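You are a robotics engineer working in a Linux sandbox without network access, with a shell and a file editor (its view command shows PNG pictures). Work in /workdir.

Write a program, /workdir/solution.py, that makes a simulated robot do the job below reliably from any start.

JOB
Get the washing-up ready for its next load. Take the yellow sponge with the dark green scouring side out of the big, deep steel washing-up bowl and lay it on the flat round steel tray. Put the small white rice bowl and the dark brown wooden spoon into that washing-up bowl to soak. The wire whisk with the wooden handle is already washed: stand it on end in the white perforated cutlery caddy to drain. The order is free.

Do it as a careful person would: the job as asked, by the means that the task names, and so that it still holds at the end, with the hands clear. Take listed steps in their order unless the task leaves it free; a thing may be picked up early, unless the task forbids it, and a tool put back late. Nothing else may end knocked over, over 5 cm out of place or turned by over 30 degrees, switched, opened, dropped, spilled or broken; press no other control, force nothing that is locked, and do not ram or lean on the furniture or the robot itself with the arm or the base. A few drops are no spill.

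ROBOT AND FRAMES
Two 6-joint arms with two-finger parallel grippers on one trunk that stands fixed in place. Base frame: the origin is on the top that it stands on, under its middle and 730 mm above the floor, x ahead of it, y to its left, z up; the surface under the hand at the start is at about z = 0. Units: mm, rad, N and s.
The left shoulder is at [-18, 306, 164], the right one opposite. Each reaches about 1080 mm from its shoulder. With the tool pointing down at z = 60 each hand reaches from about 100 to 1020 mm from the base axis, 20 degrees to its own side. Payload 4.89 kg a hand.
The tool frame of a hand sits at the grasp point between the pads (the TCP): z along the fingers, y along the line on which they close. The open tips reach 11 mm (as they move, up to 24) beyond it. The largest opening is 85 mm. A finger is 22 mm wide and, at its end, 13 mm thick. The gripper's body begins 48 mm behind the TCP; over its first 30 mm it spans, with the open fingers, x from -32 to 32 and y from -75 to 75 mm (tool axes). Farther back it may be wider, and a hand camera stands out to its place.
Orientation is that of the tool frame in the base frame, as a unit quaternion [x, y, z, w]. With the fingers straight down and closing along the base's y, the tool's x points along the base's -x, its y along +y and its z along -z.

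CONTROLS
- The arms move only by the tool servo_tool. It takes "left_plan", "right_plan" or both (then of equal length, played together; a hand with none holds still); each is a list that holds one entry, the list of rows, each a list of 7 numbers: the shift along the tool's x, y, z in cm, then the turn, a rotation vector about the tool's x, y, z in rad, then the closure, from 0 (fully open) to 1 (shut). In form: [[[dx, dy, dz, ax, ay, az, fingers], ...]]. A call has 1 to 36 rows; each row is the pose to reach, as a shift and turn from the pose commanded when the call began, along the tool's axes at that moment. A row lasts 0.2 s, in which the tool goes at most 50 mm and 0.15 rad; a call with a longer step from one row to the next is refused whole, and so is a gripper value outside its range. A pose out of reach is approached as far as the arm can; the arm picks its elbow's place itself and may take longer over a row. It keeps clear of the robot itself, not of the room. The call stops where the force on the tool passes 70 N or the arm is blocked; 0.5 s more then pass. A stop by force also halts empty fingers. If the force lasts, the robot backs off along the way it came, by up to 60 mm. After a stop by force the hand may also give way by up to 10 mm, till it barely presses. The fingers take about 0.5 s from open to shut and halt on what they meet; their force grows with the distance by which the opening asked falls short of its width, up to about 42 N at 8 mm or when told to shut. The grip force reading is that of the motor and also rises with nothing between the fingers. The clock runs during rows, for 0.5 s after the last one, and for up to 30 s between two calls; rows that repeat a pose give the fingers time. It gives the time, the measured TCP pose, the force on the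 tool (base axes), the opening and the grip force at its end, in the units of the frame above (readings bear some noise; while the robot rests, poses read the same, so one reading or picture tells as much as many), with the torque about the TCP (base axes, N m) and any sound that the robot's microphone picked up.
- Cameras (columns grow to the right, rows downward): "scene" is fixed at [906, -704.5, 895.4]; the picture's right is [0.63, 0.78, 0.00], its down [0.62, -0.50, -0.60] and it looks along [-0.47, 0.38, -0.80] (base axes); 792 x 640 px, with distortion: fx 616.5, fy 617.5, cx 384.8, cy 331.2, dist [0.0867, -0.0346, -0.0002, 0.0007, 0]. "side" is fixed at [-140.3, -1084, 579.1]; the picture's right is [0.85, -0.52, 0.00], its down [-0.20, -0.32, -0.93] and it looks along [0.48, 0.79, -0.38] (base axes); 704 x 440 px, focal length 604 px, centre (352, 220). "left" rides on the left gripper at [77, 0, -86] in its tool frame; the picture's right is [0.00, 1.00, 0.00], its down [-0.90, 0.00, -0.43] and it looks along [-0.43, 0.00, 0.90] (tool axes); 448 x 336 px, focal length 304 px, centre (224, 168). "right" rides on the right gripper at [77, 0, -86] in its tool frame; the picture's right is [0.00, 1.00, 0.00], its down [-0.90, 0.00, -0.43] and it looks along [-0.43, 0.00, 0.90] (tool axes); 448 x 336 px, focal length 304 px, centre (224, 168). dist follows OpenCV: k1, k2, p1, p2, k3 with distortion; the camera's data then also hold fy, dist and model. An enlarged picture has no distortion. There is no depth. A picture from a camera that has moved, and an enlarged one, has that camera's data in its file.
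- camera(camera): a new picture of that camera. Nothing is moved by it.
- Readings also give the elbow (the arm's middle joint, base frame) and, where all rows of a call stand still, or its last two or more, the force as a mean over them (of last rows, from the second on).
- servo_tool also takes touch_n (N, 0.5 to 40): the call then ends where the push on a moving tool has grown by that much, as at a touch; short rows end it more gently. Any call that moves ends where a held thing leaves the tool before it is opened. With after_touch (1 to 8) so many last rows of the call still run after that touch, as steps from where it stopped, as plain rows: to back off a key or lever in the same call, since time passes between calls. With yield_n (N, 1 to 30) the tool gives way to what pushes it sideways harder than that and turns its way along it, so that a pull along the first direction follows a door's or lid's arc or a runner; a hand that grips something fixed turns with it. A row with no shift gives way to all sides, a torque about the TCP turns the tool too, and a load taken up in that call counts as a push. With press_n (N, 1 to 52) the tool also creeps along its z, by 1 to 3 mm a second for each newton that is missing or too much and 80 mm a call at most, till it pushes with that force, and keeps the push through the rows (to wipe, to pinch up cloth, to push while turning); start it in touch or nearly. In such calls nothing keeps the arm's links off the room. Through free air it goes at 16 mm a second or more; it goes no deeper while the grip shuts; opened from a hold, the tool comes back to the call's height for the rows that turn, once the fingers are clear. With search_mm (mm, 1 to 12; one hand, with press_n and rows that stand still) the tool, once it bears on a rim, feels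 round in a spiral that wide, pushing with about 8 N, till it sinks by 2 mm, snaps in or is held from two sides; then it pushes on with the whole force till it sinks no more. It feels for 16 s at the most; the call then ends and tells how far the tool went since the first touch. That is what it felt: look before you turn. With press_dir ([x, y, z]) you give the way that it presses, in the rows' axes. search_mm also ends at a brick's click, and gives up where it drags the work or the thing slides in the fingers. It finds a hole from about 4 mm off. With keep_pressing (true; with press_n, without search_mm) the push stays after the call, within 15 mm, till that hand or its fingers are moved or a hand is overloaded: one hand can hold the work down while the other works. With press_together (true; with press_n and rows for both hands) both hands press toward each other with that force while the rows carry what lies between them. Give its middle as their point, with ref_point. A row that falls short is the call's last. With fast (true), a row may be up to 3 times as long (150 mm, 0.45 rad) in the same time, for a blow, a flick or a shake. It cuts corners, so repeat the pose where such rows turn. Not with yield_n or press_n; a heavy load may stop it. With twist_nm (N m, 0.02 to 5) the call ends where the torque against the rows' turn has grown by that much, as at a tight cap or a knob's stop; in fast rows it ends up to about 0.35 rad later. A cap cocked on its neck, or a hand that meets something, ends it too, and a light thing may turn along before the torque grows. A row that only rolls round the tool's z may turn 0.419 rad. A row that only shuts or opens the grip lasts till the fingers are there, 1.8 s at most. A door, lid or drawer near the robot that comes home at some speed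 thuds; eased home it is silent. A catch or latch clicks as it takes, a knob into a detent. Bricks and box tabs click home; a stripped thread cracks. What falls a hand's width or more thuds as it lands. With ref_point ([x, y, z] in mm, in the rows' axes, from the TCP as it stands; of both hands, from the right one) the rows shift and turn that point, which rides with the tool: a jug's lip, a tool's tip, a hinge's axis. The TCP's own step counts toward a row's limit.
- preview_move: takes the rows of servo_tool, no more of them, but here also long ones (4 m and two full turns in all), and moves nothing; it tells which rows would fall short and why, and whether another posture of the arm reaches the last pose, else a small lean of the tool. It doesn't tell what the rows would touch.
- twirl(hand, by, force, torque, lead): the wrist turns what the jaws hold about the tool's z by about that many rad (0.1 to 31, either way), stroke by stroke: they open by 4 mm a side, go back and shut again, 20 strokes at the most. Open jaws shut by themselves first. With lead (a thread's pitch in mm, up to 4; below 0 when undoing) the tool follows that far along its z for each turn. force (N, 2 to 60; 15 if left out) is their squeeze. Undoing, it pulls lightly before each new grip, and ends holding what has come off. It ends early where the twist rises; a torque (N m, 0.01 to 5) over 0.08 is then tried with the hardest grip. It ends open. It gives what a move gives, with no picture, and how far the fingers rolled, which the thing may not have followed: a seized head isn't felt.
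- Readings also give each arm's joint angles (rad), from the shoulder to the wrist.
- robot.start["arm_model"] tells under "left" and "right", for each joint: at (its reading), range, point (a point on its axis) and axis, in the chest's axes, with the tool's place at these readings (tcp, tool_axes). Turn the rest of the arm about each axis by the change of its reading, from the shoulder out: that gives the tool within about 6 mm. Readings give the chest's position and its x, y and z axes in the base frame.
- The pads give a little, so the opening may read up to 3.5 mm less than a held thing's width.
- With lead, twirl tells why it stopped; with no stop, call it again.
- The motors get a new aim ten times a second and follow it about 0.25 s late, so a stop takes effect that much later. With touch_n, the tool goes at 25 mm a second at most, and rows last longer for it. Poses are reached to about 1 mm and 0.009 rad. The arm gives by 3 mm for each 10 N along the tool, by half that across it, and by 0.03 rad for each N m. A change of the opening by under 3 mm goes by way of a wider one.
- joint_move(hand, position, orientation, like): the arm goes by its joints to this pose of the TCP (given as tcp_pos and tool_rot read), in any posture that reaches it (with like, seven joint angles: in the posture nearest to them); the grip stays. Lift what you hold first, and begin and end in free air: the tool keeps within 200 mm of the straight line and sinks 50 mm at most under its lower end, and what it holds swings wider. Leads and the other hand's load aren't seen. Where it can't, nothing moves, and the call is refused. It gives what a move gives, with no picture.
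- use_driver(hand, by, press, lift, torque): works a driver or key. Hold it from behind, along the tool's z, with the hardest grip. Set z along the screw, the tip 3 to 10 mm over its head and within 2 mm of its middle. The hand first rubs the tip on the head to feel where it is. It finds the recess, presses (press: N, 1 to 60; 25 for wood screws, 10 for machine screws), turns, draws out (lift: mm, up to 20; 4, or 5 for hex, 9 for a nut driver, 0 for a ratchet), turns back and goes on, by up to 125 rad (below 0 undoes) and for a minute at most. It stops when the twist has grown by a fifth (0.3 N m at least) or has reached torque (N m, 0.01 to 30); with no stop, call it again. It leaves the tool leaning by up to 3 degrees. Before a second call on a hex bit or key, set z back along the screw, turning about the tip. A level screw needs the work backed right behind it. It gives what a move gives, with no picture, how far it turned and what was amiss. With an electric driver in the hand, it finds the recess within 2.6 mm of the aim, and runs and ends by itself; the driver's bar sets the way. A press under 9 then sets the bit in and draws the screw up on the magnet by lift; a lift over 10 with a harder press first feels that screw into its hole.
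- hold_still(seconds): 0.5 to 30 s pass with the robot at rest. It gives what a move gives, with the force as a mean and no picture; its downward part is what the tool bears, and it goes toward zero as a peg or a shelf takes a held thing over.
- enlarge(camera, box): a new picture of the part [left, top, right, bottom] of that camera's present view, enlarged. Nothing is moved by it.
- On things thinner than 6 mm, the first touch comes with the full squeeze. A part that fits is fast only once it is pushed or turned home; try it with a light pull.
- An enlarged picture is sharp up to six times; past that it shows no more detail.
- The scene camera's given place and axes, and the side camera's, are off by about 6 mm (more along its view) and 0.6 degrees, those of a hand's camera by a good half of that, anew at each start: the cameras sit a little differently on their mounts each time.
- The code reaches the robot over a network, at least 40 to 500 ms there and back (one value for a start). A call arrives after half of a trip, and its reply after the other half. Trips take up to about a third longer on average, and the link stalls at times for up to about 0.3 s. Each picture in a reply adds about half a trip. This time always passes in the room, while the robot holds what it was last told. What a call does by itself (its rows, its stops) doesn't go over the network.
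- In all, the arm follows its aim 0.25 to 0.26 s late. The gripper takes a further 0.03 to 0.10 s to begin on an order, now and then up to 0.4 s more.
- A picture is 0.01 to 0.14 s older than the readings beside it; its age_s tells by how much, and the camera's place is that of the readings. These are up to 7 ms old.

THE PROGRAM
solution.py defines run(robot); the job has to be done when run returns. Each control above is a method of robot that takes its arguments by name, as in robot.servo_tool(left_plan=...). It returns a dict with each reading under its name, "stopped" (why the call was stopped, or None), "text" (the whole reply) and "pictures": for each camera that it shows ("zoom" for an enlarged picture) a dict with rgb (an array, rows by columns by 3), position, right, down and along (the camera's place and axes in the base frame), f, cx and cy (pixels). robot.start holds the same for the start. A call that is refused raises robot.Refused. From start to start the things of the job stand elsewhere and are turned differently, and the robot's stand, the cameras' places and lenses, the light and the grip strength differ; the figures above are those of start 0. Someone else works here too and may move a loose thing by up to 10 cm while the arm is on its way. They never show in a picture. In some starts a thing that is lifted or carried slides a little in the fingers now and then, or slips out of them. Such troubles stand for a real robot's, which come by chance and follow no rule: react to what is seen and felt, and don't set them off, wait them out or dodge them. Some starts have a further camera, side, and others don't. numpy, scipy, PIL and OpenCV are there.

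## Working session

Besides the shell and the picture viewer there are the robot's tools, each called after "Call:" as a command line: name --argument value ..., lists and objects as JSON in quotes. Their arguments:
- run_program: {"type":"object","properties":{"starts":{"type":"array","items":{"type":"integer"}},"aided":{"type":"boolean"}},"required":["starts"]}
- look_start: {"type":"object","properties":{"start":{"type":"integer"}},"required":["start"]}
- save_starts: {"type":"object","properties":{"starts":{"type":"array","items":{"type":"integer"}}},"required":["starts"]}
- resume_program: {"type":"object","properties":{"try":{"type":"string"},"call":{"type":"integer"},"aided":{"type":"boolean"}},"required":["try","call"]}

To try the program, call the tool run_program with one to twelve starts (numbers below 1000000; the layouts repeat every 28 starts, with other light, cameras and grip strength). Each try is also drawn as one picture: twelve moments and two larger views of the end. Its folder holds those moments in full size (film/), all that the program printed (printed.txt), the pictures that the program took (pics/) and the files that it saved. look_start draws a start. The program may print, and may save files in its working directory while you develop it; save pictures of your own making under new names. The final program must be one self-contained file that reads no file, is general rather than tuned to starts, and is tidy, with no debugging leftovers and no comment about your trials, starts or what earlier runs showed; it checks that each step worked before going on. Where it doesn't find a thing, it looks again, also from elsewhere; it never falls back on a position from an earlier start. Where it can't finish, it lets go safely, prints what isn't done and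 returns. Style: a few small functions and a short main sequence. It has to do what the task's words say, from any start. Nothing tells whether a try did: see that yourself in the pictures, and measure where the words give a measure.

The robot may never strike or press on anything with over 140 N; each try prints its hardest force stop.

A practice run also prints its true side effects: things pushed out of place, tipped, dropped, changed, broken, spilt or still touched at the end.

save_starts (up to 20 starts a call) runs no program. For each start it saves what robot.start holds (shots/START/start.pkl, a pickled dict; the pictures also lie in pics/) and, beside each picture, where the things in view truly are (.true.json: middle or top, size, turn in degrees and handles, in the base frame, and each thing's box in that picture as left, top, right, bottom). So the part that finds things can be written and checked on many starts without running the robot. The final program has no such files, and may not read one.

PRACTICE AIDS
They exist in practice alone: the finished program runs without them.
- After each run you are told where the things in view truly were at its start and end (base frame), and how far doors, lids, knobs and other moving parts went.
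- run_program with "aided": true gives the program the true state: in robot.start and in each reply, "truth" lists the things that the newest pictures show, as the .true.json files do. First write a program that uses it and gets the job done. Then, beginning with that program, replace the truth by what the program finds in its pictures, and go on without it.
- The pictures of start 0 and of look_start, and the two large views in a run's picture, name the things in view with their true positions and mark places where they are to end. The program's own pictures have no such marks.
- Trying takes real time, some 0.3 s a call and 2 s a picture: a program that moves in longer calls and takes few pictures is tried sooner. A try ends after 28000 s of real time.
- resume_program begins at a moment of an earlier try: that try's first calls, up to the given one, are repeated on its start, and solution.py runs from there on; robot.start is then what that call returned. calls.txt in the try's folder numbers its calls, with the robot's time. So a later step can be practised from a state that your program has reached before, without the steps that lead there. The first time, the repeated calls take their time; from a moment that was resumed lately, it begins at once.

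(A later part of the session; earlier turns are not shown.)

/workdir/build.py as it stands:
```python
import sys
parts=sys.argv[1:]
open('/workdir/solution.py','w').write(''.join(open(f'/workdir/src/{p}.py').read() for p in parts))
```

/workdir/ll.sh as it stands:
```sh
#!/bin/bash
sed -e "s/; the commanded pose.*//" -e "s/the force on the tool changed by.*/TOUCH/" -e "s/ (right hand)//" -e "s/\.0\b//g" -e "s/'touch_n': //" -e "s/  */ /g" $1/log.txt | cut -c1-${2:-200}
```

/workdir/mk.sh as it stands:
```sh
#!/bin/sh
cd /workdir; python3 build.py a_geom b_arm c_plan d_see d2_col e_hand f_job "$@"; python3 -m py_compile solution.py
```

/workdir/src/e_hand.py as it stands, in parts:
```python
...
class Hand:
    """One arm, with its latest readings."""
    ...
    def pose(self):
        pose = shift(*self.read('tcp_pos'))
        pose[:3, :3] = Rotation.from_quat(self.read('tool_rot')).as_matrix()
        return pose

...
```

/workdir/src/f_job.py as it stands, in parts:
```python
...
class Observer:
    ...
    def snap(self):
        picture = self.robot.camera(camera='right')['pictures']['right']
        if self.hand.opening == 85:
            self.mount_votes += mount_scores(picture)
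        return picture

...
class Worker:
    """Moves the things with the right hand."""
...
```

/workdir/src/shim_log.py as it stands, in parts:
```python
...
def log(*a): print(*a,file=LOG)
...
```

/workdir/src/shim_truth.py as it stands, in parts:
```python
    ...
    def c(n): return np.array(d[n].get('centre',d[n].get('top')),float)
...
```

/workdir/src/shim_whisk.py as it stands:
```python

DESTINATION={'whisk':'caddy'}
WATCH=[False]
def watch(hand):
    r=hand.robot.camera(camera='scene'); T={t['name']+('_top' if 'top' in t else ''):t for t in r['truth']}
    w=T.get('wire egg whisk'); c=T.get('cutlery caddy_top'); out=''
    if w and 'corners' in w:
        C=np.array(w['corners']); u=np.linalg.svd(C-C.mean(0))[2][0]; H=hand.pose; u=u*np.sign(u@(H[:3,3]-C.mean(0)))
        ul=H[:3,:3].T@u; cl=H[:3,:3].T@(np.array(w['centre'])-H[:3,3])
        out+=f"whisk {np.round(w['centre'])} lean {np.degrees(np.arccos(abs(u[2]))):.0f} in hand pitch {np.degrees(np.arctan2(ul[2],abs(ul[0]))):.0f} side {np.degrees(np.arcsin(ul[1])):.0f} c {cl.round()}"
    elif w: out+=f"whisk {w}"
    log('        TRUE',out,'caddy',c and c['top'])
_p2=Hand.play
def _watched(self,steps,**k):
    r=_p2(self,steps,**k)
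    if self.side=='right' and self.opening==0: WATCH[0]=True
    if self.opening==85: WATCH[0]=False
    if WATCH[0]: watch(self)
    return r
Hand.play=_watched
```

Call:
run_program --starts '[13,41,69,2]' --aided true

```text
start 13: the program ran to its end; ended at 112 s after 46 calls; force stops 0; side effects: none; picture: runs/021_start13/film.png
truly, at the start (base frame, mm): scouring sponge middle [645.0, -421.0, 41.0]; round steel tray top [585.0, -100.0, 3.0], turned -90.0 degrees; rice bowl middle [159.0, -172.0, 31.0], turned 96.0 degrees; steel washing bowl top [595.0, -427.0, 3.0], turned -90.0 degrees; wooden eating spoon middle [140.0, -290.0, 4.0], turned -179.0 degrees; wire egg whisk middle [353.0, -60.0, 9.0], turned 47.0 degrees; cutlery caddy top [287.0, -493.0, 2.0], turned 87.0 degrees; steel washing bowl middle [595.0, -407.0, 69.0], turned -90.0 degrees; plastic cup middle [400.0, -650.0, 56.0], turned -90.0 degrees; cutlery caddy middle [287.0, -488.0, 54.0], turned 86.0 degrees; round steel tray middle [585.0, -100.0, 20.0], turned -90.0 degrees; measuring jug middle [500.0, 220.0, 73.0], turned 60.0 degrees; lid middle [595.0, 355.0, 282.0], turned 90.0 degrees
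truly, at the end (base frame, mm): scouring sponge middle [645.0, -421.0, 41.0]; round steel tray top [585.0, -100.0, 3.0], turned -90.0 degrees; rice bowl middle [159.0, -172.0, 31.0], turned 96.0 degrees; steel washing bowl top [595.0, -427.0, 3.0], turned -90.0 degrees; wooden eating spoon middle [140.0, -290.0, 4.0], turned -179.0 degrees; wire egg whisk middle [288.0, -487.0, 92.0], turned -171.0 degrees; cutlery caddy top [287.0, -493.0, 2.0], turned 87.0 degrees; spray bottle trigger middle [198.0, 542.0, 225.0], turned to -0.0 degrees (shut 0.0, open 20.0); cutlery caddy middle [287.0, -488.0, 54.0], turned 86.0 degrees; plastic cup middle [400.0, -650.0, 56.0], turned -90.0 degrees; lid middle [595.0, 355.0, 282.0], turned 90.0 degrees; spray bottle middle [230.0, 560.0, 135.0], turned 30.0 degrees; steel washing bowl middle [595.0, -407.0, 69.0], turned -90.0 degrees
truly, parts that move: spray bottle trigger turns from 0 (shut) to 20 (open) degrees: -0 at the start, -0 to -0 on the way, -0 at the end
All done.

start 41: the program ran to its end; ended at 102 s after 46 calls; force stops 0; side effects: none; picture: runs/021_start41/film.png
truly, at the start (base frame, mm): scouring sponge middle [645.0, -421.0, 41.0]; round steel tray top [585.0, -100.0, 3.0], turned -90.0 degrees; rice bowl middle [159.0, -172.0, 31.0], turned 96.0 degrees; steel washing bowl top [595.0, -427.0, 3.0], turned -90.0 degrees; wooden eating spoon middle [140.0, -290.0, 4.0], turned -179.0 degrees; wire egg whisk middle [353.0, -60.0, 9.0], turned 47.0 degrees; cutlery caddy top [287.0, -493.0, 2.0], turned 87.0 degrees; plastic cup middle [400.0, -650.0, 56.0], turned -90.0 degrees; cutlery caddy middle [287.0, -488.0, 54.0], turned 86.0 degrees; round steel tray middle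 [585.0, -100.0, 20.0], turned -90.0 degrees; measuring jug middle [500.0, 220.0, 73.0], turned 60.0 degrees; steel washing bowl middle [595.0, -407.0, 69.0], turned -90.0 degrees; chopping board middle [515.0, -893.0, 160.0], turned 0.0 degrees; chopping board middle [525.0, -893.0, 160.0], turned 0.0 degrees
truly, at the end (base frame, mm): scouring sponge middle [645.0, -421.0, 41.0]; round steel tray top [585.0, -100.0, 3.0], turned -90.0 degrees; rice bowl middle [159.0, -172.0, 31.0], turned 96.0 degrees; wooden eating spoon middle [140.0, -290.0, 4.0], turned -179.0 degrees; wire egg whisk middle [291.0, -490.0, 92.0], turned 157.0 degrees; cutlery caddy top [287.0, -493.0, 2.0], turned 87.0 degrees; cutlery caddy middle [287.0, -488.0, 54.0], turned 86.0 degrees; plastic cup middle [400.0, -650.0, 56.0], turned -90.0 degrees; steel washing bowl middle [595.0, -407.0, 69.0], turned -90.0 degrees
All done.

start 69: the program ran to its end; ended at 127 s after 54 calls; force stops 0; side effects: none; picture: runs/021_start69/film.png
truly, at the start (base frame, mm): scouring sponge middle [645.0, -421.0, 41.0]; round steel tray top [585.0, -100.0, 3.0], turned -90.0 degrees; rice bowl middle [159.0, -172.0, 31.0], turned 96.0 degrees; steel washing bowl top [595.0, -427.0, 3.0], turned -90.0 degrees; wooden eating spoon middle [140.0, -290.0, 4.0], turned -179.0 degrees; wire egg whisk middle [353.0, -60.0, 9.0], turned 47.0 degrees; cutlery caddy top [287.0, -493.0, 2.0], turned 87.0 degrees; cutlery caddy middle [287.0, -488.0, 54.0], turned 86.0 degrees; steel washing bowl middle [595.0, -407.0, 69.0], turned -90.0 degrees; plastic cup middle [400.0, -650.0, 56.0], turned -90.0 degrees; round steel tray middle [585.0, -100.0, 20.0], turned -90.0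 degrees; measuring jug middle [500.0, 220.0, 73.0], turned 60.0 degrees; lid middle [595.0, 355.0, 282.0], turned 90.0 degrees
truly, at the end (base frame, mm): scouring sponge middle [645.0, -421.0, 41.0]; round steel tray top [585.0, -100.0, 3.0], turned -90.0 degrees; rice bowl middle [159.0, -172.0, 31.0], turned 96.0 degrees; steel washing bowl top [595.0, -427.0, 3.0], turned -90.0 degrees; wooden eating spoon middle [140.0, -290.0, 4.0], turned -179.0 degrees; wire egg whisk middle [285.0, -492.0, 92.0], turned 53.0 degrees; cutlery caddy top [287.0, -493.0, 2.0], turned 87.0 degrees; spray bottle trigger middle [198.0, 542.0, 225.0], turned to -0.0 degrees (shut 0.0, open 20.0); cutlery caddy middle [287.0, -488.0, 54.0], turned 86.0 degrees; plastic cup middle [400.0, -650.0, 56.0], turned -90.0 degrees; lid middle [595.0, 355.0, 282.0], turned 90.0 degrees; spray bottle middle [230.0, 560.0, 135.0], turned 30.0 degrees; steel washing bowl middle [595.0, -407.0, 69.0], turned -90.0 degrees
truly, parts that move: spray bottle trigger turns from 0 (shut) to 20 (open) degrees: -0 at the start, -0 to -0 on the way, -0 at the end
whisk: the whisk has moved
All done.

start 2: the program ran to its end; ended at 105 s after 46 calls; force stops 0; side effects: none; picture: runs/021_start2/film.png
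truly, at the start (base frame, mm): scouring sponge middle [645.0, -421.0, 41.0]; round steel tray top [585.0, -100.0, 3.0], turned -90.0 degrees; rice bowl middle [100.0, -242.0, 31.0], turned -72.0 degrees; steel washing bowl top [595.0, -427.0, 3.0], turned -90.0 degrees; wooden eating spoon middle [300.0, -130.0, 4.0], turned -90.0 degrees; wire egg whisk middle [366.0, -67.0, 9.0], turned 95.0 degrees; cutlery caddy top [365.0, -339.0, 2.0], turned 77.0 degrees; steel washing bowl middle [595.0, -407.0, 69.0], turned -90.0 degrees; plastic cup middle [400.0, -650.0, 56.0], turned -90.0 degrees; cutlery caddy middle [366.0, -334.0, 54.0], turned 76.0 degrees; measuring jug middle [500.0, 220.0, 73.0], turned 60.0 degrees; round steel tray middle [585.0, -100.0, 20.0], turned -90.0 degrees
truly, at the end (base frame, mm): scouring sponge middle [645.0, -421.0, 41.0]; round steel tray top [585.0, -100.0, 3.0], turned -90.0 degrees; rice bowl middle [100.0, -242.0, 31.0], turned -72.0 degrees; steel washing bowl top [595.0, -427.0, 3.0], turned -90.0 degrees; wooden eating spoon middle [300.0, -130.0, 4.0], turned -90.0 degrees; wire egg whisk middle [362.0, -345.0, 92.0], turned -127.0 degrees; cutlery caddy top [365.0, -339.0, 2.0], turned 77.0 degrees; cutlery caddy middle [366.0, -334.0, 54.0], turned 76.0 degrees; steel washing bowl middle [595.0, -407.0, 69.0], turned -90.0 degrees; plastic cup middle [400.0, -650.0, 56.0], turned -90.0 degrees
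All done.
```

```bash
cd /workdir; for s in 13 41; do ./ll.sh runs/021_start$s 220 | sed -n '/== take whisk/,$p' | grep "TRUE\|gap"| head -22; echo; done;  ./ll.sh runs/021_start69 220 | grep -B6 -A3 RETRY | head -14
```

```text
 57.5 14 [395.7, -12.6, 193.7] F [0.1, 0.2, 0.9] gap 34 0.1 
 63 23 {4} [395.8, -11.2, 79.2] F [0, -0.3, -0.4] gap 34 0 
 66.4 10 {4} [396.3, -12.4, 33.7] F [0.2, 0, -0.7] gap 34 0 
 69.1 13 {3} [396.3, -12.8, 25.6] F [0.9, 1.2, 0.4] gap 34 0.1 stopped in row 9: TOUCH
 70.6 3 [396.1, -12.2, 26.6] F [-0.4, 0.4, 1.9] gap 19 42.1 
 TRUE whisk {'name': 'wire egg whisk', 'centre': [353, -60, 9], 'size': [178, 21, 18], 'yaw': 48, 'tilt': 0, 'foot_top_z': [0, 18]} caddy [287, -493, 2]
 74.5 10 [395.9, -12.1, 195.7] F [-0.5, 0.5, -0.8] gap 19 43 
 TRUE whisk {'name': 'wire egg whisk', 'centre': [353, -60, 178], 'size': [178, 21, 18], 'yaw': 48, 'tilt': 0, 'foot_top_z': [169, 187]} caddy [287, -493, 2]
 82.2 32 [299.7, -474.2, 327.4] F [1, 0.1, 0.8] gap 19 42.7 
 TRUE whisk {'name': 'wire egg whisk', 'centre': [289, -488, 263], 'size': [178, 21, 18], 'yaw': -50, 'tilt': 90, 'foot_top_z': [174, 352]} caddy [287, -493, 2]
 88.9 27 {4} [300.8, -474.5, 193.7] F [0.4, 0.7, -0.2] gap 19 42.6 
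 TRUE whisk {'name': 'wire egg whisk', 'centre': [290, -488, 130], 'size': [178, 21, 18], 'yaw': -47, 'tilt': 90, 'foot_top_z': [40, 219]} caddy [287, -493, 2]
 91.1 5 {4} [299.5, -476.1, 170.3] F [0, -0.6, -0.3] gap 19 43 
 TRUE whisk {'name': 'wire egg whisk', 'centre': [289, -490, 106], 'size': [178, 21, 18], 'yaw': -47, 'tilt': 90, 'foot_top_z': [17, 195]} caddy [287, -493, 2]
 94.8 18 {2} [300.5, -474.5, 156.5] F [0, -0.7, 0] gap 19 43.3 stopped in row 12: TOUCH
 TRUE whisk {'name': 'wire egg whisk', 'centre': [290, -489, 92], 'size': [178, 21, 18], 'yaw': -47, 'tilt': 90, 'foot_top_z': [3, 181]} caddy [287, -493, 2]
 96.9 3 [300.5, -474.4, 156.5] F [1.2, -0.6, -0.2] gap 34.3 0.1 
 TRUE whisk {'name': 'wire egg whisk', 'centre': [288, -487, 92], 'size': [178, 21, 18], 'yaw': -171, 'tilt': 90, 'foot_top_z': [3, 181]} caddy [287, -493, 2]
 99.3 6 [323, -441.4, 175.2] F [1.1, 0.7, -0.1] gap 34.3 0 
 TRUE whisk {'name': 'wire egg whisk', 'centre': [288, -487, 92], 'size': [178, 21, 18], 'yaw': -171, 'tilt': 90, 'foot_top_z': [3, 181]} caddy [287, -493, 2]
 101.3 4 [322.8, -441.9, 223.2] F [-0.4, 0.7, 0.8] gap 34.3 0.1 
 TRUE whisk {'name': 'wire egg whisk', 'centre': [288, -487, 92], 'size': [178, 21, 18], 'yaw': -171, 'tilt': 90, 'foot_top_z': [3, 181]} caddy [287, -493, 2]

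 54.1 17 [398.4, -11.5, 190.6] F [0.5, -0.6, -0.5] gap 34 0 
 59.3 23 {4} [398.5, -10.9, 80.3] F [-0.3, 0.3, -0.3] gap 34 0 
 62.3 10 {4} [397.8, -12.1, 34.4] F [-1, -0.2, 1] gap 34 0 
 64.7 14 {3} [399.2, -12.4, 25.8] F [0.3, -0.2, 0.2] gap 34 0 stopped in row 9: TOUCH
 66.1 3 [399, -11.7, 26.7] F [-1.2, 1.2, 2.6] gap 19.1 39.3 
 TRUE whisk {'name': 'wire egg whisk', 'centre': [354, -61, 9], 'size': [178, 21, 18], 'yaw': 48, 'tilt': 1, 'foot_top_z': [0, 18]} caddy [287, -493, 2]
 69.3 10 [397.1, -12, 194.2] F [0.4, -0.5, 0.4] gap 19.1 38.5 
 TRUE whisk {'name': 'wire egg whisk', 'centre': [352, -61, 177], 'size': [178, 21, 18], 'yaw': 48, 'tilt': 0, 'foot_top_z': [168, 186]} caddy [287, -493, 2]
 76.5 32 [301.1, -476.6, 328.6] F [1, 0.5, -1] gap 19.1 39.1 
 TRUE whisk {'name': 'wire egg whisk', 'centre': [291, -491, 262], 'size': [178, 21, 18], 'yaw': -59, 'tilt': 90, 'foot_top_z': [173, 351]} caddy [287, -493, 2]
 82.9 28 {4} [304.4, -474.7, 193.1] F [-1, -0.8, -0.8] gap 19.1 38.3 
 TRUE whisk {'name': 'wire egg whisk', 'centre': [294, -489, 126], 'size': [178, 21, 18], 'yaw': -61, 'tilt': 90, 'foot_top_z': [37, 215]} caddy [287, -493, 2]
 84.6 5 {4} [302.5, -477.4, 170.6] F [0, 0.4, -0.2] gap 19.1 38.8 
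 TRUE whisk {'name': 'wire egg whisk', 'centre': [292, -491, 104], 'size': [178, 21, 18], 'yaw': -77, 'tilt': 90, 'foot_top_z': [15, 193]} caddy [287, -493, 2]
 87.3 18 {2} [301.9, -476.4, 159] F [-0.7, 0.5, 0.3] gap 19.1 38.6 stopped in row 9: TOUCH
 TRUE whisk {'name': 'wire egg whisk', 'centre': [292, -491, 92], 'size': [178, 21, 18], 'yaw': -72, 'tilt': 90, 'foot_top_z': [3, 181]} caddy [287, -493, 2]
 88.8 3 [301.9, -476.4, 159] F [-0.2, 0.3, 0.7] gap 33.6 0 
 TRUE whisk {'name': 'wire egg whisk', 'centre': [291, -490, 92], 'size': [178, 21, 18], 'yaw': 157, 'tilt': 90, 'foot_top_z': [3, 181]} caddy [287, -493, 2]
 90.8 6 [326.3, -444.5, 178.4] F [-0.3, 0.7, 0] gap 33.6 0.1 
 TRUE whisk {'name': 'wire egg whisk', 'centre': [291, -490, 92], 'size': [178, 21, 18], 'yaw': 157, 'tilt': 90, 'foot_top_z': [3, 181]} caddy [287, -493, 2]
 92.4 4 [325.5, -444.7, 224.2] F [0.6, -0.3, 0] gap 33.6 0.1 
 TRUE whisk {'name': 'wire egg whisk', 'centre': [291, -490, 92], 'size': [178, 21, 18], 'yaw': 157, 'tilt': 90, 'foot_top_z': [3, 181]} caddy [287, -493, 2]

== take whisk
 54.3 17 [396.6, -9.3, 192.9] F [0.3, 0.2, -0.6] gap 34.1 0 
 59.6 23 {4} [395.6, -7.4, 79] F [0.5, -0.4, 0.6] gap 34.1 0 
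== confirm whisk
 PIC 10 [371. -32. 190.] mount [ 2 -4 1]
 see whisk 0 
!! RETRY in confirm the whisk has moved
!! RETRY in take the whisk has moved
!! RETRY in advance the whisk has moved
== recover
 62 7 [395.5, -11.7, 194] F [-1, 0, 0.1] gap 34.1 0 
== advance whisk 1
```

```bash
cd /workdir && cat > src/shim_watch.py <<'EOF'

WATCH=[None]
def watch(hand):
    r=hand.robot.camera(camera='scene'); T={t['name']+('_top' if 'top' in t else ''):t for t in r['truth']}; CALL[0]+=1
    w=T.get('wire egg whisk'); c=T.get('cutlery caddy_top'); out=''
    if w: out=f"whisk {w['centre']} yaw {w['yaw']} tilt {w['tilt']} z {w['foot_top_z']} in hand {(hand.pose[:3,:3].T@(np.array(w['centre'])-hand.pose[:3,3])).round()}"
    log('        TRUE',out,'caddy',c and c['top'])
_p2=Hand.play
def _watched(self,steps,**k):
    r=_p2(self,steps,**k)
    if WATCH[0] and WATCH[0].held=='whisk' and 'truth' in self.robot.start: watch(self)
    return r
Hand.play=_watched
_init=Worker.__init__
def _i(self,*a): _init(self,*a); WATCH[0]=self
Worker.__init__=_i
_h=Worker.hover_over
def _hov(self,tool):
    _h(self,tool)
    if self.held=='whisk': self.observer.snap()
Worker.hover_over=_hov
CALL=[0]
EOF
echo "
DESTINATION={'whisk':'caddy'}
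LOOKOUTS=LOOKOUTS[:5]" > src/shim_whisk.py; ./mk.sh shim_log shim_watch shim_whisk
```

```text
(no output)
```

Call:
run_program --starts '[1,5,6,7,8,9,14,16,18,19,20,22]' --aided true

```text
start 1: the program ran to its end; ended at 98 s after 41 calls; force stops 0; side effects: none; picture: runs/022_start1/film.png
truly, at the start (base frame, mm): scouring sponge middle [645.0, -421.0, 41.0]; round steel tray top [585.0, -100.0, 3.0], turned -90.0 degrees; rice bowl middle [130.0, -232.0, 31.0], turned -177.0 degrees; steel washing bowl top [595.0, -427.0, 3.0], turned -90.0 degrees; wooden eating spoon middle [253.0, -43.0, 4.0], turned -132.0 degrees; wire egg whisk middle [380.0, -129.0, 9.0], turned 90.0 degrees; cutlery caddy top [326.0, -461.0, 2.0], turned 69.0 degrees; plastic cup middle [400.0, -650.0, 56.0], turned -90.0 degrees; chopping board middle [515.0, -893.0, 160.0], turned 0.0 degrees; cutlery caddy middle [328.0, -456.0, 54.0], turned 68.0 degrees; chopping board middle [525.0, -893.0, 160.0], turned 0.0 degrees; round steel tray middle [585.0, -100.0, 20.0], turned -90.0 degrees; steel washing bowl middle [595.0, -407.0, 69.0], turned -90.0 degrees; lid middle [595.0, 355.0, 282.0], turned 90.0 degrees
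truly, at the end (base frame, mm): scouring sponge middle [645.0, -421.0, 41.0]; round steel tray top [585.0, -100.0, 3.0], turned -90.0 degrees; rice bowl middle [130.0, -232.0, 31.0], turned -177.0 degrees; steel washing bowl top [595.0, -427.0, 3.0], turned -90.0 degrees; wooden eating spoon middle [253.0, -43.0, 4.0], turned -132.0 degrees; wire egg whisk middle [327.0, -462.0, 92.0], turned 133.0 degrees; cutlery caddy top [326.0, -461.0, 2.0], turned 69.0 degrees; cutlery caddy middle [328.0, -456.0, 54.0], turned 68.0 degrees; spray bottle trigger middle [198.0, 542.0, 225.0], turned to -0.0 degrees (shut 0.0, open 20.0); plastic cup middle [400.0, -650.0, 56.0], turned -90.0 degrees; steel washing bowl middle [595.0, -407.0, 69.0], turned -90.0 degrees; lid middle [595.0, 355.0, 282.0], turned 90.0 degrees; spray bottle middle [230.0, 560.0, 135.0], turned 30.0 degrees
truly, parts that move: spray bottle trigger turns from 0 (shut) to 20 (open) degrees: -0 at the start, -0 to -0 on the way, -0 at the end
All done.

start 5: the program ran to its end; ended at 100 s after 41 calls; force stops 0; side effects: none; picture: runs/022_start5/film.png
truly, at the start (base frame, mm): scouring sponge middle [645.0, -421.0, 41.0]; round steel tray top [585.0, -100.0, 3.0], turned -90.0 degrees; rice bowl middle [40.0, -192.0, 31.0], turned 89.0 degrees; steel washing bowl top [595.0, -427.0, 3.0], turned -90.0 degrees; wooden eating spoon middle [244.0, -141.0, 4.0], turned 112.0 degrees; wire egg whisk middle [404.0, -67.0, 9.0], turned 88.0 degrees; cutlery caddy top [291.0, -355.0, 2.0], turned -179.0 degrees; cutlery caddy middle [286.0, -355.0, 54.0], turned 180.0 degrees; round steel tray middle [585.0, -100.0, 20.0], turned -90.0 degrees; plastic cup middle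 [400.0, -650.0, 56.0], turned -90.0 degrees
truly, at the end (base frame, mm): scouring sponge middle [645.0, -421.0, 41.0]; round steel tray top [585.0, -100.0, 3.0], turned -90.0 degrees; rice bowl middle [40.0, -192.0, 31.0], turned 89.0 degrees; steel washing bowl top [595.0, -427.0, 3.0], turned -90.0 degrees; wooden eating spoon middle [244.0, -141.0, 4.0], turned 112.0 degrees; wire egg whisk middle [296.0, -352.0, 92.0], turned -135.0 degrees; cutlery caddy top [291.0, -355.0, 2.0], turned -179.0 degrees; cutlery caddy middle [286.0, -355.0, 54.0], turned 180.0 degrees; steel washing bowl middle [595.0, -407.0, 69.0], turned -90.0 degrees; plastic cup middle [400.0, -650.0, 56.0], turned -90.0 degrees
All done.

start 6: the program ran to its end; ended at 231 s after 77 calls; force stops 0; side effects: none; picture: runs/022_start6/film.png
truly, at the start (base frame, mm): scouring sponge middle [645.0, -521.0, 41.0]; round steel tray top [585.0, -200.0, 3.0], turned -90.0 degrees; rice bowl middle [132.0, -210.0, 31.0], turned 57.0 degrees; steel washing bowl top [595.0, -527.0, 3.0], turned -90.0 degrees; wooden eating spoon middle [300.0, -230.0, 4.0], turned -90.0 degrees; wire egg whisk middle [388.0, -246.0, 9.0], turned -90.0 degrees; cutlery caddy top [248.0, -518.0, 2.0], turned -9.0 degrees; lid middle [595.0, 255.0, 282.0], turned 90.0 degrees; measuring jug middle [500.0, 120.0, 73.0], turned 60.0 degrees; plastic cup middle [400.0, -750.0, 56.0], turned -90.0 degrees; steel washing bowl middle [595.0, -507.0, 69.0], turned -90.0 degrees; cutlery caddy middle [253.0, -519.0, 54.0], turned -10.0 degrees; olive oil bottle middle [595.0, 255.0, 144.0], turned 90.0 degrees; round steel tray middle [585.0, -200.0, 20.0], turned -90.0 degrees
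truly, at the end (base frame, mm): scouring sponge middle [645.0, -521.0, 41.0]; round steel tray top [585.0, -200.0, 3.0], turned -90.0 degrees; rice bowl middle [132.0, -210.0, 31.0], turned 57.0 degrees; steel washing bowl top [595.0, -527.0, 3.0], turned -90.0 degrees; wooden eating spoon middle [300.0, -230.0, 4.0], turned -90.0 degrees; wire egg whisk middle [252.0, -513.0, 92.0], turned -9.0 degrees; cutlery caddy top [248.0, -518.0, 2.0], turned -9.0 degrees; spray bottle trigger middle [198.0, 442.0, 225.0], turned to -0.0 degrees (shut 0.0, open 20.0); cutlery caddy middle [253.0, -519.0, 54.0], turned -10.0 degrees; plastic cup middle [400.0, -750.0, 56.0], turned -90.0 degrees; spray bottle middle [230.0, 460.0, 135.0], turned 30.0 degrees; steel washing bowl middle [595.0, -507.0, 69.0], turned -90.0 degrees; lid middle [595.0, 255.0, 282.0], turned 90.0 degrees
truly, parts that move: spray bottle trigger turns from 0 (shut) to 20 (open) degrees: -0 at the start, -0 to -0 on the way, -0 at the end
whisk: the whisk has moved
All done.

start 7: the program ran to its end; ended at 97 s after 39 calls; force stops 0; side effects: none; picture: runs/022_start7/film.png
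truly, at the start (base frame, mm): scouring sponge middle [645.0, -421.0, 41.0]; round steel tray top [585.0, -100.0, 3.0], turned -90.0 degrees; rice bowl middle [19.0, -241.0, 31.0], turned 88.0 degrees; steel washing bowl top [595.0, -427.0, 3.0], turned -90.0 degrees; wooden eating spoon middle [322.0, -226.0, 4.0], turned 148.0 degrees; wire egg whisk middle [163.0, -89.0, 9.0], turned -90.0 degrees; cutlery caddy top [256.0, -389.0, 2.0], turned 45.0 degrees; plastic cup middle [400.0, -650.0, 56.0], turned -90.0 degrees; steel washing bowl middle [595.0, -407.0, 69.0], turned -90.0 degrees; round steel tray middle [585.0, -100.0, 20.0], turned -90.0 degrees; measuring jug middle [500.0, 220.0, 73.0], turned 60.0 degrees; chopping board middle [515.0, -893.0, 160.0], turned 0.0 degrees; chopping board middle [525.0, -893.0, 160.0], turned 0.0 degrees; mug middle [780.0, 182.0, 48.0], turned -90.0 degrees; olive oil bottle middle [595.0, 355.0, 144.0], turned 90.0 degrees
truly, at the end (base frame, mm): scouring sponge middle [645.0, -421.0, 41.0]; round steel tray top [585.0, -100.0, 3.0], turned -90.0 degrees; rice bowl middle [19.0, -241.0, 31.0], turned 88.0 degrees; wooden eating spoon middle [322.0, -226.0, 4.0], turned 148.0 degrees; wire egg whisk middle [260.0, -383.0, 92.0], turned -99.0 degrees; cutlery caddy top [256.0, -389.0, 2.0], turned 46.0 degrees; cutlery caddy middle [259.0, -385.0, 54.0], turned 45.0 degrees; plastic cup middle [400.0, -650.0, 56.0], turned -90.0 degrees; steel washing bowl middle [595.0, -407.0, 69.0], turned -90.0 degrees
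All done.

start 8: the program ran to its end; ended at 103 s after 40 calls; force stops 0; side effects: none; picture: runs/022_start8/film.png
truly, at the start (base frame, mm): scouring sponge middle [645.0, -421.0, 41.0]; round steel tray top [712.0, -62.0, 3.0], turned 84.0 degrees; rice bowl middle [130.0, -239.0, 31.0], turned 119.0 degrees; steel washing bowl top [595.0, -427.0, 3.0], turned -90.0 degrees; wooden eating spoon middle [349.0, -57.0, 4.0], turned -89.0 degrees; wire egg whisk middle [476.0, -42.0, 9.0], turned -117.0 degrees; cutlery caddy top [343.0, -236.0, 2.0], turned -111.0 degrees; steel washing bowl middle [595.0, -407.0, 69.0], turned -90.0 degrees; plastic cup middle [400.0, -650.0, 56.0], turned -90.0 degrees; lid middle [595.0, 355.0, 282.0], turned 90.0 degrees; cutlery caddy middle [341.0, -241.0, 54.0], turned -112.0 degrees; measuring jug middle [500.0, 220.0, 73.0], turned 60.0 degrees
truly, at the end (base frame, mm): scouring sponge middle [645.0, -421.0, 41.0]; round steel tray top [712.0, -62.0, 3.0], turned 84.0 degrees; rice bowl middle [130.0, -239.0, 31.0], turned 119.0 degrees; steel washing bowl top [595.0, -427.0, 3.0], turned -90.0 degrees; wooden eating spoon middle [349.0, -57.0, 4.0], turned -89.0 degrees; wire egg whisk middle [340.0, -233.0, 92.0], turned 26.0 degrees; cutlery caddy top [343.0, -236.0, 2.0], turned -111.0 degrees; cutlery caddy middle [341.0, -241.0, 54.0], turned -112.0 degrees; lid middle [595.0, 355.0, 282.0], turned 90.0 degrees; steel washing bowl middle [595.0, -407.0, 69.0], turned -90.0 degrees
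All done.

start 9: the program ran to its end; ended at 257 s after 98 calls; force stops 0; side effects: none; picture: runs/022_start9/film.png
truly, at the start (base frame, mm): scouring sponge middle [645.0, -421.0, 41.0]; round steel tray top [585.0, -100.0, 3.0], turned -90.0 degrees; rice bowl middle [144.0, -167.0, 31.0], turned -39.0 degrees; steel washing bowl top [595.0, -427.0, 3.0], turned -90.0 degrees; wooden eating spoon middle [300.0, -130.0, 4.0], turned -90.0 degrees; wire egg whisk middle [289.0, 24.0, 9.0], turned 179.0 degrees; cutlery caddy top [288.0, -349.0, 2.0], turned 105.0 degrees; lid middle [595.0, 355.0, 282.0], turned 90.0 degrees; cutlery caddy middle [287.0, -344.0, 54.0], turned 104.0 degrees; measuring jug middle [500.0, 220.0, 73.0], turned 60.0 degrees; round steel tray middle [585.0, -100.0, 20.0], turned -90.0 degrees; plastic cup middle [400.0, -650.0, 56.0], turned -90.0 degrees
truly, at the end (base frame, mm): scouring sponge middle [645.0, -421.0, 41.0]; round steel tray top [585.0, -100.0, 3.0], turned -90.0 degrees; rice bowl middle [144.0, -167.0, 31.0], turned -39.0 degrees; steel washing bowl top [595.0, -427.0, 3.0], turned -90.0 degrees; wooden eating spoon middle [300.0, -130.0, 4.0], turned -90.0 degrees; wire egg whisk middle [291.0, -346.0, 92.0], turned 58.0 degrees; cutlery caddy top [288.0, -349.0, 2.0], turned 105.0 degrees; spray bottle trigger middle [198.0, 542.0, 225.0], turned to -0.0 degrees (shut 0.0, open 20.0); cutlery caddy middle [287.0, -344.0, 54.0], turned 104.0 degrees; lid middle [595.0, 355.0, 282.0], turned 90.0 degrees; spray bottle middle [230.0, 560.0, 135.0], turned 30.0 degrees; steel washing bowl middle [595.0, -407.0, 69.0], turned -90.0 degrees; plastic cup middle [400.0, -650.0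, 56.0], turned -90.0 degrees
truly, parts that move: spray bottle trigger turns from 0 (shut) to 20 (open) degrees: -0 at the start, -0 to -0 on the way, -0 at the end
whisk: something stopped the hand on its way down
whisk: stopped in row 10 (right hand): the held thing left the tool; the commanded pose is now the measured one
All done.

start 14: the program ran to its end; ended at 105 s after 40 calls; force stops 0; side effects: none; picture: runs/022_start14/film.png
truly, at the start (base frame, mm): scouring sponge middle [645.0, -521.0, 41.0]; round steel tray top [685.0, -160.0, 3.0], turned 5.0 degrees; rice bowl middle [98.0, -183.0, 31.0], turned 18.0 degrees; steel washing bowl top [595.0, -527.0, 3.0], turned -90.0 degrees; wooden eating spoon middle [308.0, -341.0, 4.0], turned 96.0 degrees; wire egg whisk middle [388.0, -246.0, 9.0], turned -90.0 degrees; measuring jug middle [500.0, 120.0, 73.0], turned 60.0 degrees; steel washing bowl middle [595.0, -507.0, 69.0], turned -90.0 degrees; cutlery caddy middle [274.0, -568.0, 54.0], turned 28.0 degrees; olive oil bottle middle [595.0, 255.0, 144.0], turned 90.0 degrees
truly, at the end (base frame, mm): scouring sponge middle [645.0, -521.0, 41.0]; round steel tray top [685.0, -160.0, 3.0], turned 5.0 degrees; rice bowl middle [98.0, -183.0, 31.0], turned 18.0 degrees; steel washing bowl top [595.0, -527.0, 3.0], turned -90.0 degrees; wooden eating spoon middle [308.0, -341.0, 4.0], turned 96.0 degrees; wire egg whisk middle [270.0, -564.0, 92.0], turned -5.0 degrees; cutlery caddy middle [274.0, -568.0, 54.0], turned 28.0 degrees; plastic cup middle [400.0, -750.0, 56.0], turned -90.0 degrees; steel washing bowl middle [595.0, -507.0, 69.0], turned -90.0 degrees
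All done.

start 16: the program ran to its end; ended at 99 s after 39 calls; force stops 0; side effects: none; picture: runs/022_start16/film.png
truly, at the start (base frame, mm): scouring sponge middle [645.0, -421.0, 41.0]; round steel tray top [585.0, -100.0, 3.0], turned -90.0 degrees; rice bowl middle [198.0, -47.0, 31.0], turned -40.0 degrees; steel washing bowl top [595.0, -427.0, 3.0], turned -90.0 degrees; wooden eating spoon middle [335.0, -107.0, 4.0], turned -98.0 degrees; wire egg whisk middle [388.0, -146.0, 9.0], turned -90.0 degrees; cutlery caddy top [234.0, -278.0, 2.0], turned 22.0 degrees; cutlery caddy middle [239.0, -276.0, 54.0], turned 21.0 degrees; lid middle [595.0, 355.0, 282.0], turned 90.0 degrees; measuring jug middle [500.0, 220.0, 73.0], turned 60.0 degrees; round steel tray middle [585.0, -100.0, 20.0], turned -90.0 degrees; steel washing bowl middle [595.0, -407.0, 69.0], turned -90.0 degrees; plastic cup middle [400.0, -650.0, 56.0], turned -90.0 degrees
truly, at the end (base frame, mm): scouring sponge middle [645.0, -421.0, 41.0]; round steel tray top [585.0, -100.0, 3.0], turned -90.0 degrees; rice bowl middle [198.0, -47.0, 31.0], turned -40.0 degrees; wooden eating spoon middle [335.0, -107.0, 4.0], turned -98.0 degrees; wire egg whisk middle [240.0, -281.0, 92.0], turned 13.0 degrees; spray bottle trigger middle [198.0, 542.0, 225.0], turned to -0.0 degrees (shut 0.0, open 20.0); cutlery caddy middle [239.0, -276.0, 54.0], turned 21.0 degrees; lid middle [595.0, 355.0, 282.0], turned 90.0 degrees; spray bottle middle [230.0, 560.0, 135.0], turned 30.0 degrees
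truly, parts that move: spray bottle trigger turns from 0 (shut) to 20 (open) degrees: -0 at the start, -0 to -0 on the way, -0 at the end
All done.

start 18: the program ran to its end; ended at 103 s after 39 calls; force stops 0; side effects: none; picture: runs/022_start18/film.png
truly, at the start (base frame, mm): scouring sponge middle [645.0, -421.0, 41.0]; round steel tray top [585.0, -100.0, 3.0], turned -90.0 degrees; rice bowl middle [-11.0, -163.0, 31.0], turned 24.0 degrees; steel washing bowl top [595.0, -427.0, 3.0], turned -90.0 degrees; wooden eating spoon middle [239.0, -235.0, 4.0], turned -1.0 degrees; wire egg whisk middle [370.0, -49.0, 9.0], turned 71.0 degrees; cutlery caddy top [308.0, -342.0, 2.0], turned 151.0 degrees; plastic cup middle [400.0, -650.0, 56.0], turned -90.0 degrees; round steel tray middle [585.0, -100.0, 20.0], turned -90.0 degrees; steel washing bowl middle [595.0, -407.0, 69.0], turned -90.0 degrees; measuring jug middle [500.0, 220.0, 73.0], turned 60.0 degrees; chopping board middle [515.0, -893.0, 160.0], turned 0.0 degrees; chopping board middle [525.0, -893.0, 160.0], turned 0.0 degrees; cutlery caddy middle [304.0, -340.0, 54.0], turned 150.0 degrees
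truly, at the end (base frame, mm): scouring sponge middle [645.0, -421.0, 41.0]; round steel tray top [585.0, -100.0, 3.0], turned -90.0 degrees; rice bowl middle [-11.0, -163.0, 31.0], turned 24.0 degrees; steel washing bowl top [595.0, -427.0, 3.0], turned -90.0 degrees; wooden eating spoon middle [239.0, -235.0, 4.0], turned -1.0 degrees; wire egg whisk middle [308.0, -338.0, 92.0], turned 173.0 degrees; cutlery caddy top [308.0, -342.0, 2.0], turned 151.0 degrees; spray bottle trigger middle [198.0, 542.0, 225.0], turned to -0.0 degrees (shut 0.0, open 20.0); cutlery caddy middle [304.0, -340.0, 54.0], turned 150.0 degrees; lid middle [595.0, 355.0, 282.0], turned 90.0 degrees; spray bottle middle [230.0, 560.0, 135.0], turned 30.0 degrees; steel washing bowl middle [595.0, -407.0, 69.0], turned -90.0 degrees
truly, parts that move: spray bottle trigger turns from 0 (shut) to 20 (open) degrees: -0 at the start, -0 to -0 on the way, -0 at the end
All done.

start 19: the program ran to its end; ended at 113 s after 40 calls; force stops 0; side effects: none; picture: runs/022_start19/film.png
truly, at the start (base frame, mm): scouring sponge middle [645.0, -421.0, 41.0]; round steel tray top [585.0, -100.0, 3.0], turned -90.0 degrees; rice bowl middle [11.0, -211.0, 31.0], turned -62.0 degrees; steel washing bowl top [595.0, -427.0, 3.0], turned -90.0 degrees; wooden eating spoon middle [297.0, -94.0, 4.0], turned 92.0 degrees; wire egg whisk middle [356.0, -135.0, 9.0], turned -83.0 degrees; cutlery caddy top [282.0, -409.0, 2.0], turned 163.0 degrees; round steel tray middle [585.0, -100.0, 20.0], turned -90.0 degrees; plastic cup middle [400.0, -650.0, 56.0], turned -90.0 degrees; cutlery caddy middle [277.0, -408.0, 54.0], turned 162.0 degrees; steel washing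 bowl middle [595.0, -407.0, 69.0], turned -90.0 degrees; measuring jug middle [500.0, 220.0, 73.0], turned 60.0 degrees; lid middle [595.0, 355.0, 282.0], turned 90.0 degrees
truly, at the end (base frame, mm): scouring sponge middle [645.0, -421.0, 41.0]; round steel tray top [585.0, -100.0, 3.0], turned -90.0 degrees; rice bowl middle [11.0, -211.0, 31.0], turned -62.0 degrees; steel washing bowl top [595.0, -427.0, 3.0], turned -90.0 degrees; wooden eating spoon middle [297.0, -94.0, 4.0], turned 92.0 degrees; wire egg whisk middle [277.0, -404.0, 92.0], turned -174.0 degrees; cutlery caddy top [282.0, -409.0, 2.0], turned 163.0 degrees; cutlery caddy middle [277.0, -407.0, 54.0], turned 162.0 degrees; lid middle [595.0, 355.0, 282.0], turned 90.0 degrees; spray bottle middle [230.0, 560.0, 135.0], turned 30.0 degrees; plastic cup middle [400.0, -650.0, 56.0], turned -90.0 degrees; steel washing bowl middle [595.0, -407.0, 69.0], turned -90.0 degrees
All done.

start 20: the program ran to its end; ended at 133 s after 53 calls; force stops 0; side effects: none; picture: runs/022_start20/film.png
truly, at the start (base frame, mm): scouring sponge middle [645.0, -421.0, 41.0]; round steel tray top [585.0, -100.0, 3.0], turned -90.0 degrees; rice bowl middle [80.0, -211.0, 31.0], turned -144.0 degrees; steel washing bowl top [595.0, -427.0, 3.0], turned -90.0 degrees; wooden eating spoon middle [225.0, -89.0, 4.0], turned -91.0 degrees; wire egg whisk middle [291.0, -44.0, 9.0], turned -78.0 degrees; cutlery caddy top [216.0, -382.0, 2.0], turned 53.0 degrees; steel washing bowl middle [595.0, -407.0, 69.0], turned -90.0 degrees; round steel tray middle [585.0, -100.0, 20.0], turned -90.0 degrees; cutlery caddy middle [219.0, -378.0, 54.0], turned 52.0 degrees; plastic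 cup middle [400.0, -650.0, 56.0], turned -90.0 degrees; measuring jug middle [500.0, 220.0, 73.0], turned 60.0 degrees
truly, at the end (base frame, mm): scouring sponge middle [645.0, -421.0, 41.0]; round steel tray top [585.0, -100.0, 3.0], turned -90.0 degrees; rice bowl middle [80.0, -211.0, 31.0], turned -144.0 degrees; wooden eating spoon middle [225.0, -89.0, 4.0], turned -91.0 degrees; wire egg whisk middle [212.0, -380.0, 92.0], turned -77.0 degrees; cutlery caddy top [216.0, -382.0, 2.0], turned 53.0 degrees; cutlery caddy middle [219.0, -378.0, 54.0], turned 52.0 degrees; plastic cup middle [400.0, -650.0, 56.0], turned -90.0 degrees
whisk: the whisk has moved
All done.

start 22: the program ran to its end; ended at 110 s after 40 calls; force stops 0; side effects: none; picture: runs/022_start22/film.png
truly, at the start (base frame, mm): scouring sponge middle [645.0, -421.0, 41.0]; round steel tray top [585.0, -100.0, 3.0], turned -90.0 degrees; rice bowl middle [-5.0, -169.0, 31.0], turned 127.0 degrees; steel washing bowl top [595.0, -427.0, 3.0], turned -90.0 degrees; wooden eating spoon middle [229.0, -296.0, 4.0], turned -85.0 degrees; wire egg whisk middle [375.0, -120.0, 9.0], turned -71.0 degrees; cutlery caddy top [359.0, -324.0, 2.0], turned 122.0 degrees; lid middle [595.0, 355.0, 282.0], turned 90.0 degrees; cutlery caddy middle [356.0, -320.0, 54.0], turned 121.0 degrees; measuring jug middle [500.0, 220.0, 73.0], turned 60.0 degrees; plastic cup middle [400.0, -650.0, 56.0], turned -90.0 degrees; round steel tray middle [585.0, -100.0, 20.0], turned -90.0 degrees; steel washing bowl middle [595.0, -407.0, 69.0], turned -90.0 degrees
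truly, at the end (base frame, mm): scouring sponge middle [645.0, -421.0, 41.0]; round steel tray top [585.0, -100.0, 3.0], turned -90.0 degrees; rice bowl middle [-5.0, -169.0, 31.0], turned 127.0 degrees; steel washing bowl top [595.0, -427.0, 3.0], turned -90.0 degrees; wooden eating spoon middle [229.0, -296.0, 4.0], turned -85.0 degrees; wire egg whisk middle [360.0, -321.0, 92.0], turned -151.0 degrees; cutlery caddy top [359.0, -324.0, 2.0], turned 122.0 degrees; cutlery caddy middle [356.0, -320.0, 54.0], turned 121.0 degrees; steel washing bowl middle [595.0, -407.0, 69.0], turned -90.0 degrees; lid middle [595.0, 355.0, 282.0], turned 90.0 degrees; plastic cup middle [400.0, -650.0, 56.0], turned -90.0 degrees
All done.
```

```bash
cd /workdir; for s in 1 5 6 7 8 9 14 16 18 19 20 22; do echo -n "$s: "; ./ll.sh runs/022_start$s 220 | grep TRUE | sed -e 's/.*tilt \([0-9]*\).*in hand \[\(.*\)\] caddy.*/\1(\2)/' -e 's/\.//g' | head -9| tr '\n' ' '; echo; done; ./ll.sh runs/022_start9 150 | sed -n '/== take whisk/,$p' | grep -v "see [ctbs]\|PIC\|locate" | head -75;  ./ll.sh runs/022_start6 150 | grep "PLAN\|see whisk\|RETRY in adv"
```

```text
1: 0(44 1 53) 93(42 -0 53) 93(43 -0 53) 93(42 0 54) 93(43 -1 54) 
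5: 0(44 -1 53) 53(45 -0 52) 90(45 -0 53) 90(45 -1 52) 90(45 0 52) 90(45 -0 53) 
6: 0(53 -1 44) 90(53 -1 45) 90(52 -1 44) 90(52 -1 44) 90(53 -1 45) 
7: 0(-61 0 16) 90(-61 0 16) 90(-61 1 16) 90(-61 0 16) 90(-61 1 16) 
8: 0(51 0 44) 90(51 0 44) 90(52 -0 44) 90(52 -0 44) 90(52 -0 44) 
9: 0( 24 26 185) 0( 24 26 185) 0(-55 2 21) 90(-55 2 20) 90(-55 2 20) 90(-55 2 20) 91(-55 2 19) 
14: 0(46 1 53) 90(46 0 53) 90(46 0 53) 90(46 -1 53) 90(46 -0 53) 
16: 0(-45 -0 53) 90(-45 0 52) 90(-45 0 52) 90(-45 0 53) 90(-45 -0 52) 
18: 0(45 0 53) 90(46 0 52) 90(45 1 52) 90(45 0 53) 90(45 0 52) 
19: 0(45 -0 53) 90(46 0 53) 90(46 -0 53) 90(46 0 53) 90(46 -0 53) 
20: 0(36 0 59) 93(34 -1 62) 94(34 -1 62) 94(35 -0 62) 94(35 -0 62) 
22: 0(57 -0 46) 90(57 -1 47) 90(58 -0 46) 90(57 -1 46) 90(57 -1 46) 
== take whisk
 48.3 15 [224.3, 22.4, 192.6] F [1.4, -0.4, 0] gap 33.8 0.1 
 53.5 23 {4} [222.3, 22.3, 80.2] F [-0.3, -0.3, 0.1] gap 33.8 0 
== confirm whisk
 see whisk 13.8 [337, 21, 8] yaw 179
 56.6 10 {4} [225.3, 22.2, 39.8] F [-1, -0.1, 1.1] gap 34.2 0.4 stopped in row 10: TOUCH
!! RETRY in take something stopped the hand on its way down
!! RETRY in advance something stopped the hand on its way down
== recover
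 59 9 [225.4, 20.4, 192.9] F [-0.2, 0.3, -0.7] gap 33.9 0.1 
== advance whisk 1
 62.9 14 [269.2, -326.5, 258.9] F [0.2, 0.2, 0.3] gap 85.4 0.1 
 67.5 14 [303.9, 25.6, 227.7] F [0.7, -0.8, -0.3] gap 85.4 0 
 see whisk 0 
 72.3 14 [271.3, -325.5, 218] F [-0.5, 0.2, -0.3] gap 85.4 0.1 
 see whisk 0 
 77 14 [365.1, 25.2, 230.8] F [-0.2, 0.8, 0] gap 85.4 0 
 see whisk 0 
 80.3 7 [274.5, 67.7, 225.4] F [-0.3, -0.3, 0.4] gap 85.4 0.1 
 see whisk 30.6 [256, -5, 8] yaw -174
 PLAN plan_carry whisk 170 ([16, 0, 35], (34, 0), 155, 'tilt', 35, [303, -332, 146]) 0.3s
 PLAN plan_drag whisk 39 ([16, 0, 75], (35, 13), 3, 'tilt', 0, [277, 22, 24]) 4.2s
== drag whisk
 88.8 8 [224.9, -7.4, 193.1] F [0, 0.7, 0.2] gap 35.8 0 
 94 23 {4} [224.1, -7.9, 79.8] F [0.5, 0.5, -0.1] gap 35.8 0.1 
== confirm whisk
 see whisk 56.3 [256, -4, 9] yaw -174
 97.2 10 {4} [225.1, -8.8, 32.5] F [0.3, -0.3, 0] gap 35.8 0 
 99.9 13 {3} [225.3, -8.2, 23] F [-0.8, 0.4, -0.2] gap 35.8 0.2 stopped in row 11: TOUCH
 101.4 3 [225.3, -7.9, 24.2] F [-0.5, 0.5, 3.7] gap 15 7.4 
 102.3 2 [225.4, -8.5, 26.1] F [0.9, 0.7, -0.8] gap 15 7 
 105.3 12 {6} [277.4, 22.2, 26.8] F [-0.7, -1, 0] gap 15.6 10.1 
== recover
 106.7 3 [277.3, 22.2, 26.7] F [0.8, -0.8, 0.2] gap 35.6 0 
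 109.3 10 [277.2, 20.9, 192.4] F [-0.1, 0.6, 0] gap 35.6 0 
== advance whisk 2
 113.2 14 [270.9, -324.5, 256.4] F [0.3, 0.2, 0.4] gap 85.3 0 
 118.5 14 [275.3, 28.1, 231.2] F [0.8, 0.6, -0.2] gap 85.3 0.1 
 see whisk 30.8 [308, 24, 8] yaw -175
 PLAN plan_carry whisk 61 ([16, 0, 148], (34, 0), 37, 'tilt', 0, [308, -336, 151]) 0.2s
== take whisk
 127.2 30 [203.5, 16.3, 191.7] F [-0.9, -0.4, 0.3] gap 34.6 0.1 
 132.4 23 {4} [204.4, 16.1, 80] F [0.1, 0.2, -0.5] gap 34.6 0.1 
== confirm whisk
 see whisk 15.7 [305, 24, 9] yaw -175
 135.4 10 {4} [200.9, 13.6, 32.2] F [0.5, -0.5, 0.7] gap 34.6 0 
 138.2 12 {3} [200.8, 15.3, 23.4] F [0.5, 0.2, 0.7] gap 34.6 0 stopped in row 11: TOUCH
 139.5 3 [200.9, 14.9, 24.1] F [-1.2, 1, 3.6] gap 18.6 35.9 
== confirm whisk
 see whisk 0 
 142.7 10 [201.3, 15.9, 194] F [0, -0.4, 0.5] gap 0.2 25.2 stopped in row 10: the held thing left the tool
 TRUE whisk [175, 39, 9] yaw -180 tilt 0 z [0, 18] in hand [ 24. 26. 185.] caddy [288, -349, 2]
!! RETRY in take stopped in row 10: the held thing left the tool
!! RETRY in advance stopped in row 10: the held thing left the tool
== recover
 144 3 [201.3, 15.8, 193.9] F [-0.5, -0.1, -0.8] gap 0.2 26.1 
 TRUE whisk [175, 39, 9] yaw -180 tilt 0 z [0, 18] in hand [ 24. 26. 185.] caddy [288, -349, 2]
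 145.6 3 [201.3, 15.8, 193.9] F [-0.7, -0.3, -0.2] gap 33.8 0.2 
 146.8 3 [201, 15.9, 213.8] F [-0.2, 0.3, -0.3] gap 33.8 0.1 
== advance whisk 3
 150.4 13 [326.6, 0.3, 226.8] F [-0.4, 0.5, 0.3] gap 85.3 0 
 see whisk 39.2 [220, 37, 8] yaw -180
 PLAN plan_carry whisk 169 ([16, 0, 20], (34, 0), 154, 'tilt', 35, [303, -332, 161]) 0.3s
 PLAN plan_drag whisk 39 ([16, 0, 75], (35, 13), 3, 'tilt', 0, [299, 36, 24]) 3.1s
== drag whisk
 160.5 21 [253.1, 21.2, 205.2] F [0.3, -0.3, 0] gap 35.2 0 
 165.1 20 [188.5, 37, 191.9] F [0.5, 0.9, 0.6] gap 35.2 0 
 170.3 23 {4} [189.3, 36, 78.8] F [0.2, 0.4, 0.4] gap 35.2 0.1 
== confirm whisk
 see whisk 59.3 [221, 36, 9] yaw -180
 173.3 10 {4} [189.5, 37.4, 33.6] F [-0.1, -0.6, -0.3] gap 35.2 0.1 
 175.6 13 {3} [189.6, 37.1, 26.8] F [-0.2, -0.4, 1.5] gap 35.2 0.2 stopped in row 8: TOUCH
 177.2 3 [189.8, 37.8, 26.6] F [-0.6, 0.1, 2.4] gap 15.6 8.9 
 178.2 2 [190.8, 37.1, 29.5] F [-0.6, 0.6, -0.4] gap 15.6 9.3 
 183.3 23 {6} [298.8, 35.6, 30.2] F [-1.1, -0.6, -0.7] gap 15.6 9.3 
 see whisk 19 [393, -201, 8] yaw -91
 see whisk 24.6 [392, -201, 8] yaw -90
 see whisk 39.2 [392, -202, 8] yaw -90
 PLAN plan_carry whisk 16 ([16, 0, 158], (34, 0), 0, 'tilt', 35, [266, -502, 161]) 0.2s
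 see whisk 0 
!! RETRY in advance the whisk has moved
 see whisk 42.6 [409, -151, 9] yaw -90
 PLAN plan_carry whisk 196 ([16, 0, 20], (34, 0), 178, 'tilt', 35, [270, -505, 161]) 0.2s
 PLAN plan_drag whisk 56 ([15, 1, 11], (45, 23), 34, 'tilt', 16, [356, -89, 24]) 5.3s
 see whisk 19.6 [409, -151, 9] yaw -90
 see whisk 48.4 [404, -152, 9] yaw -63
 PLAN plan_carry whisk 260 ([16, 0, 20], (34, 0), 150, 'tilt', 35, [270, -507, 161]) 0.2s
 PLAN plan_drag whisk 88 ([16, 0, 15], (35, 13), 15, 'tilt', 0, [296, -72, 24]) 3.4s
 see whisk 16.6 [404, -151, 8] yaw -63
 see whisk 36.2 [311, -96, 8] yaw -64
 PLAN plan_carry whisk 28 ([16, 0, 155], (34, 0), 11, 'tilt', 25, [266, -502, 158]) 0.2s
 see whisk 13.4 [309, -94, 9] yaw -64
 see whisk 9.9 [310, -93, 9] yaw -63
 see whisk inf [250, -520, 44] yaw 0
```

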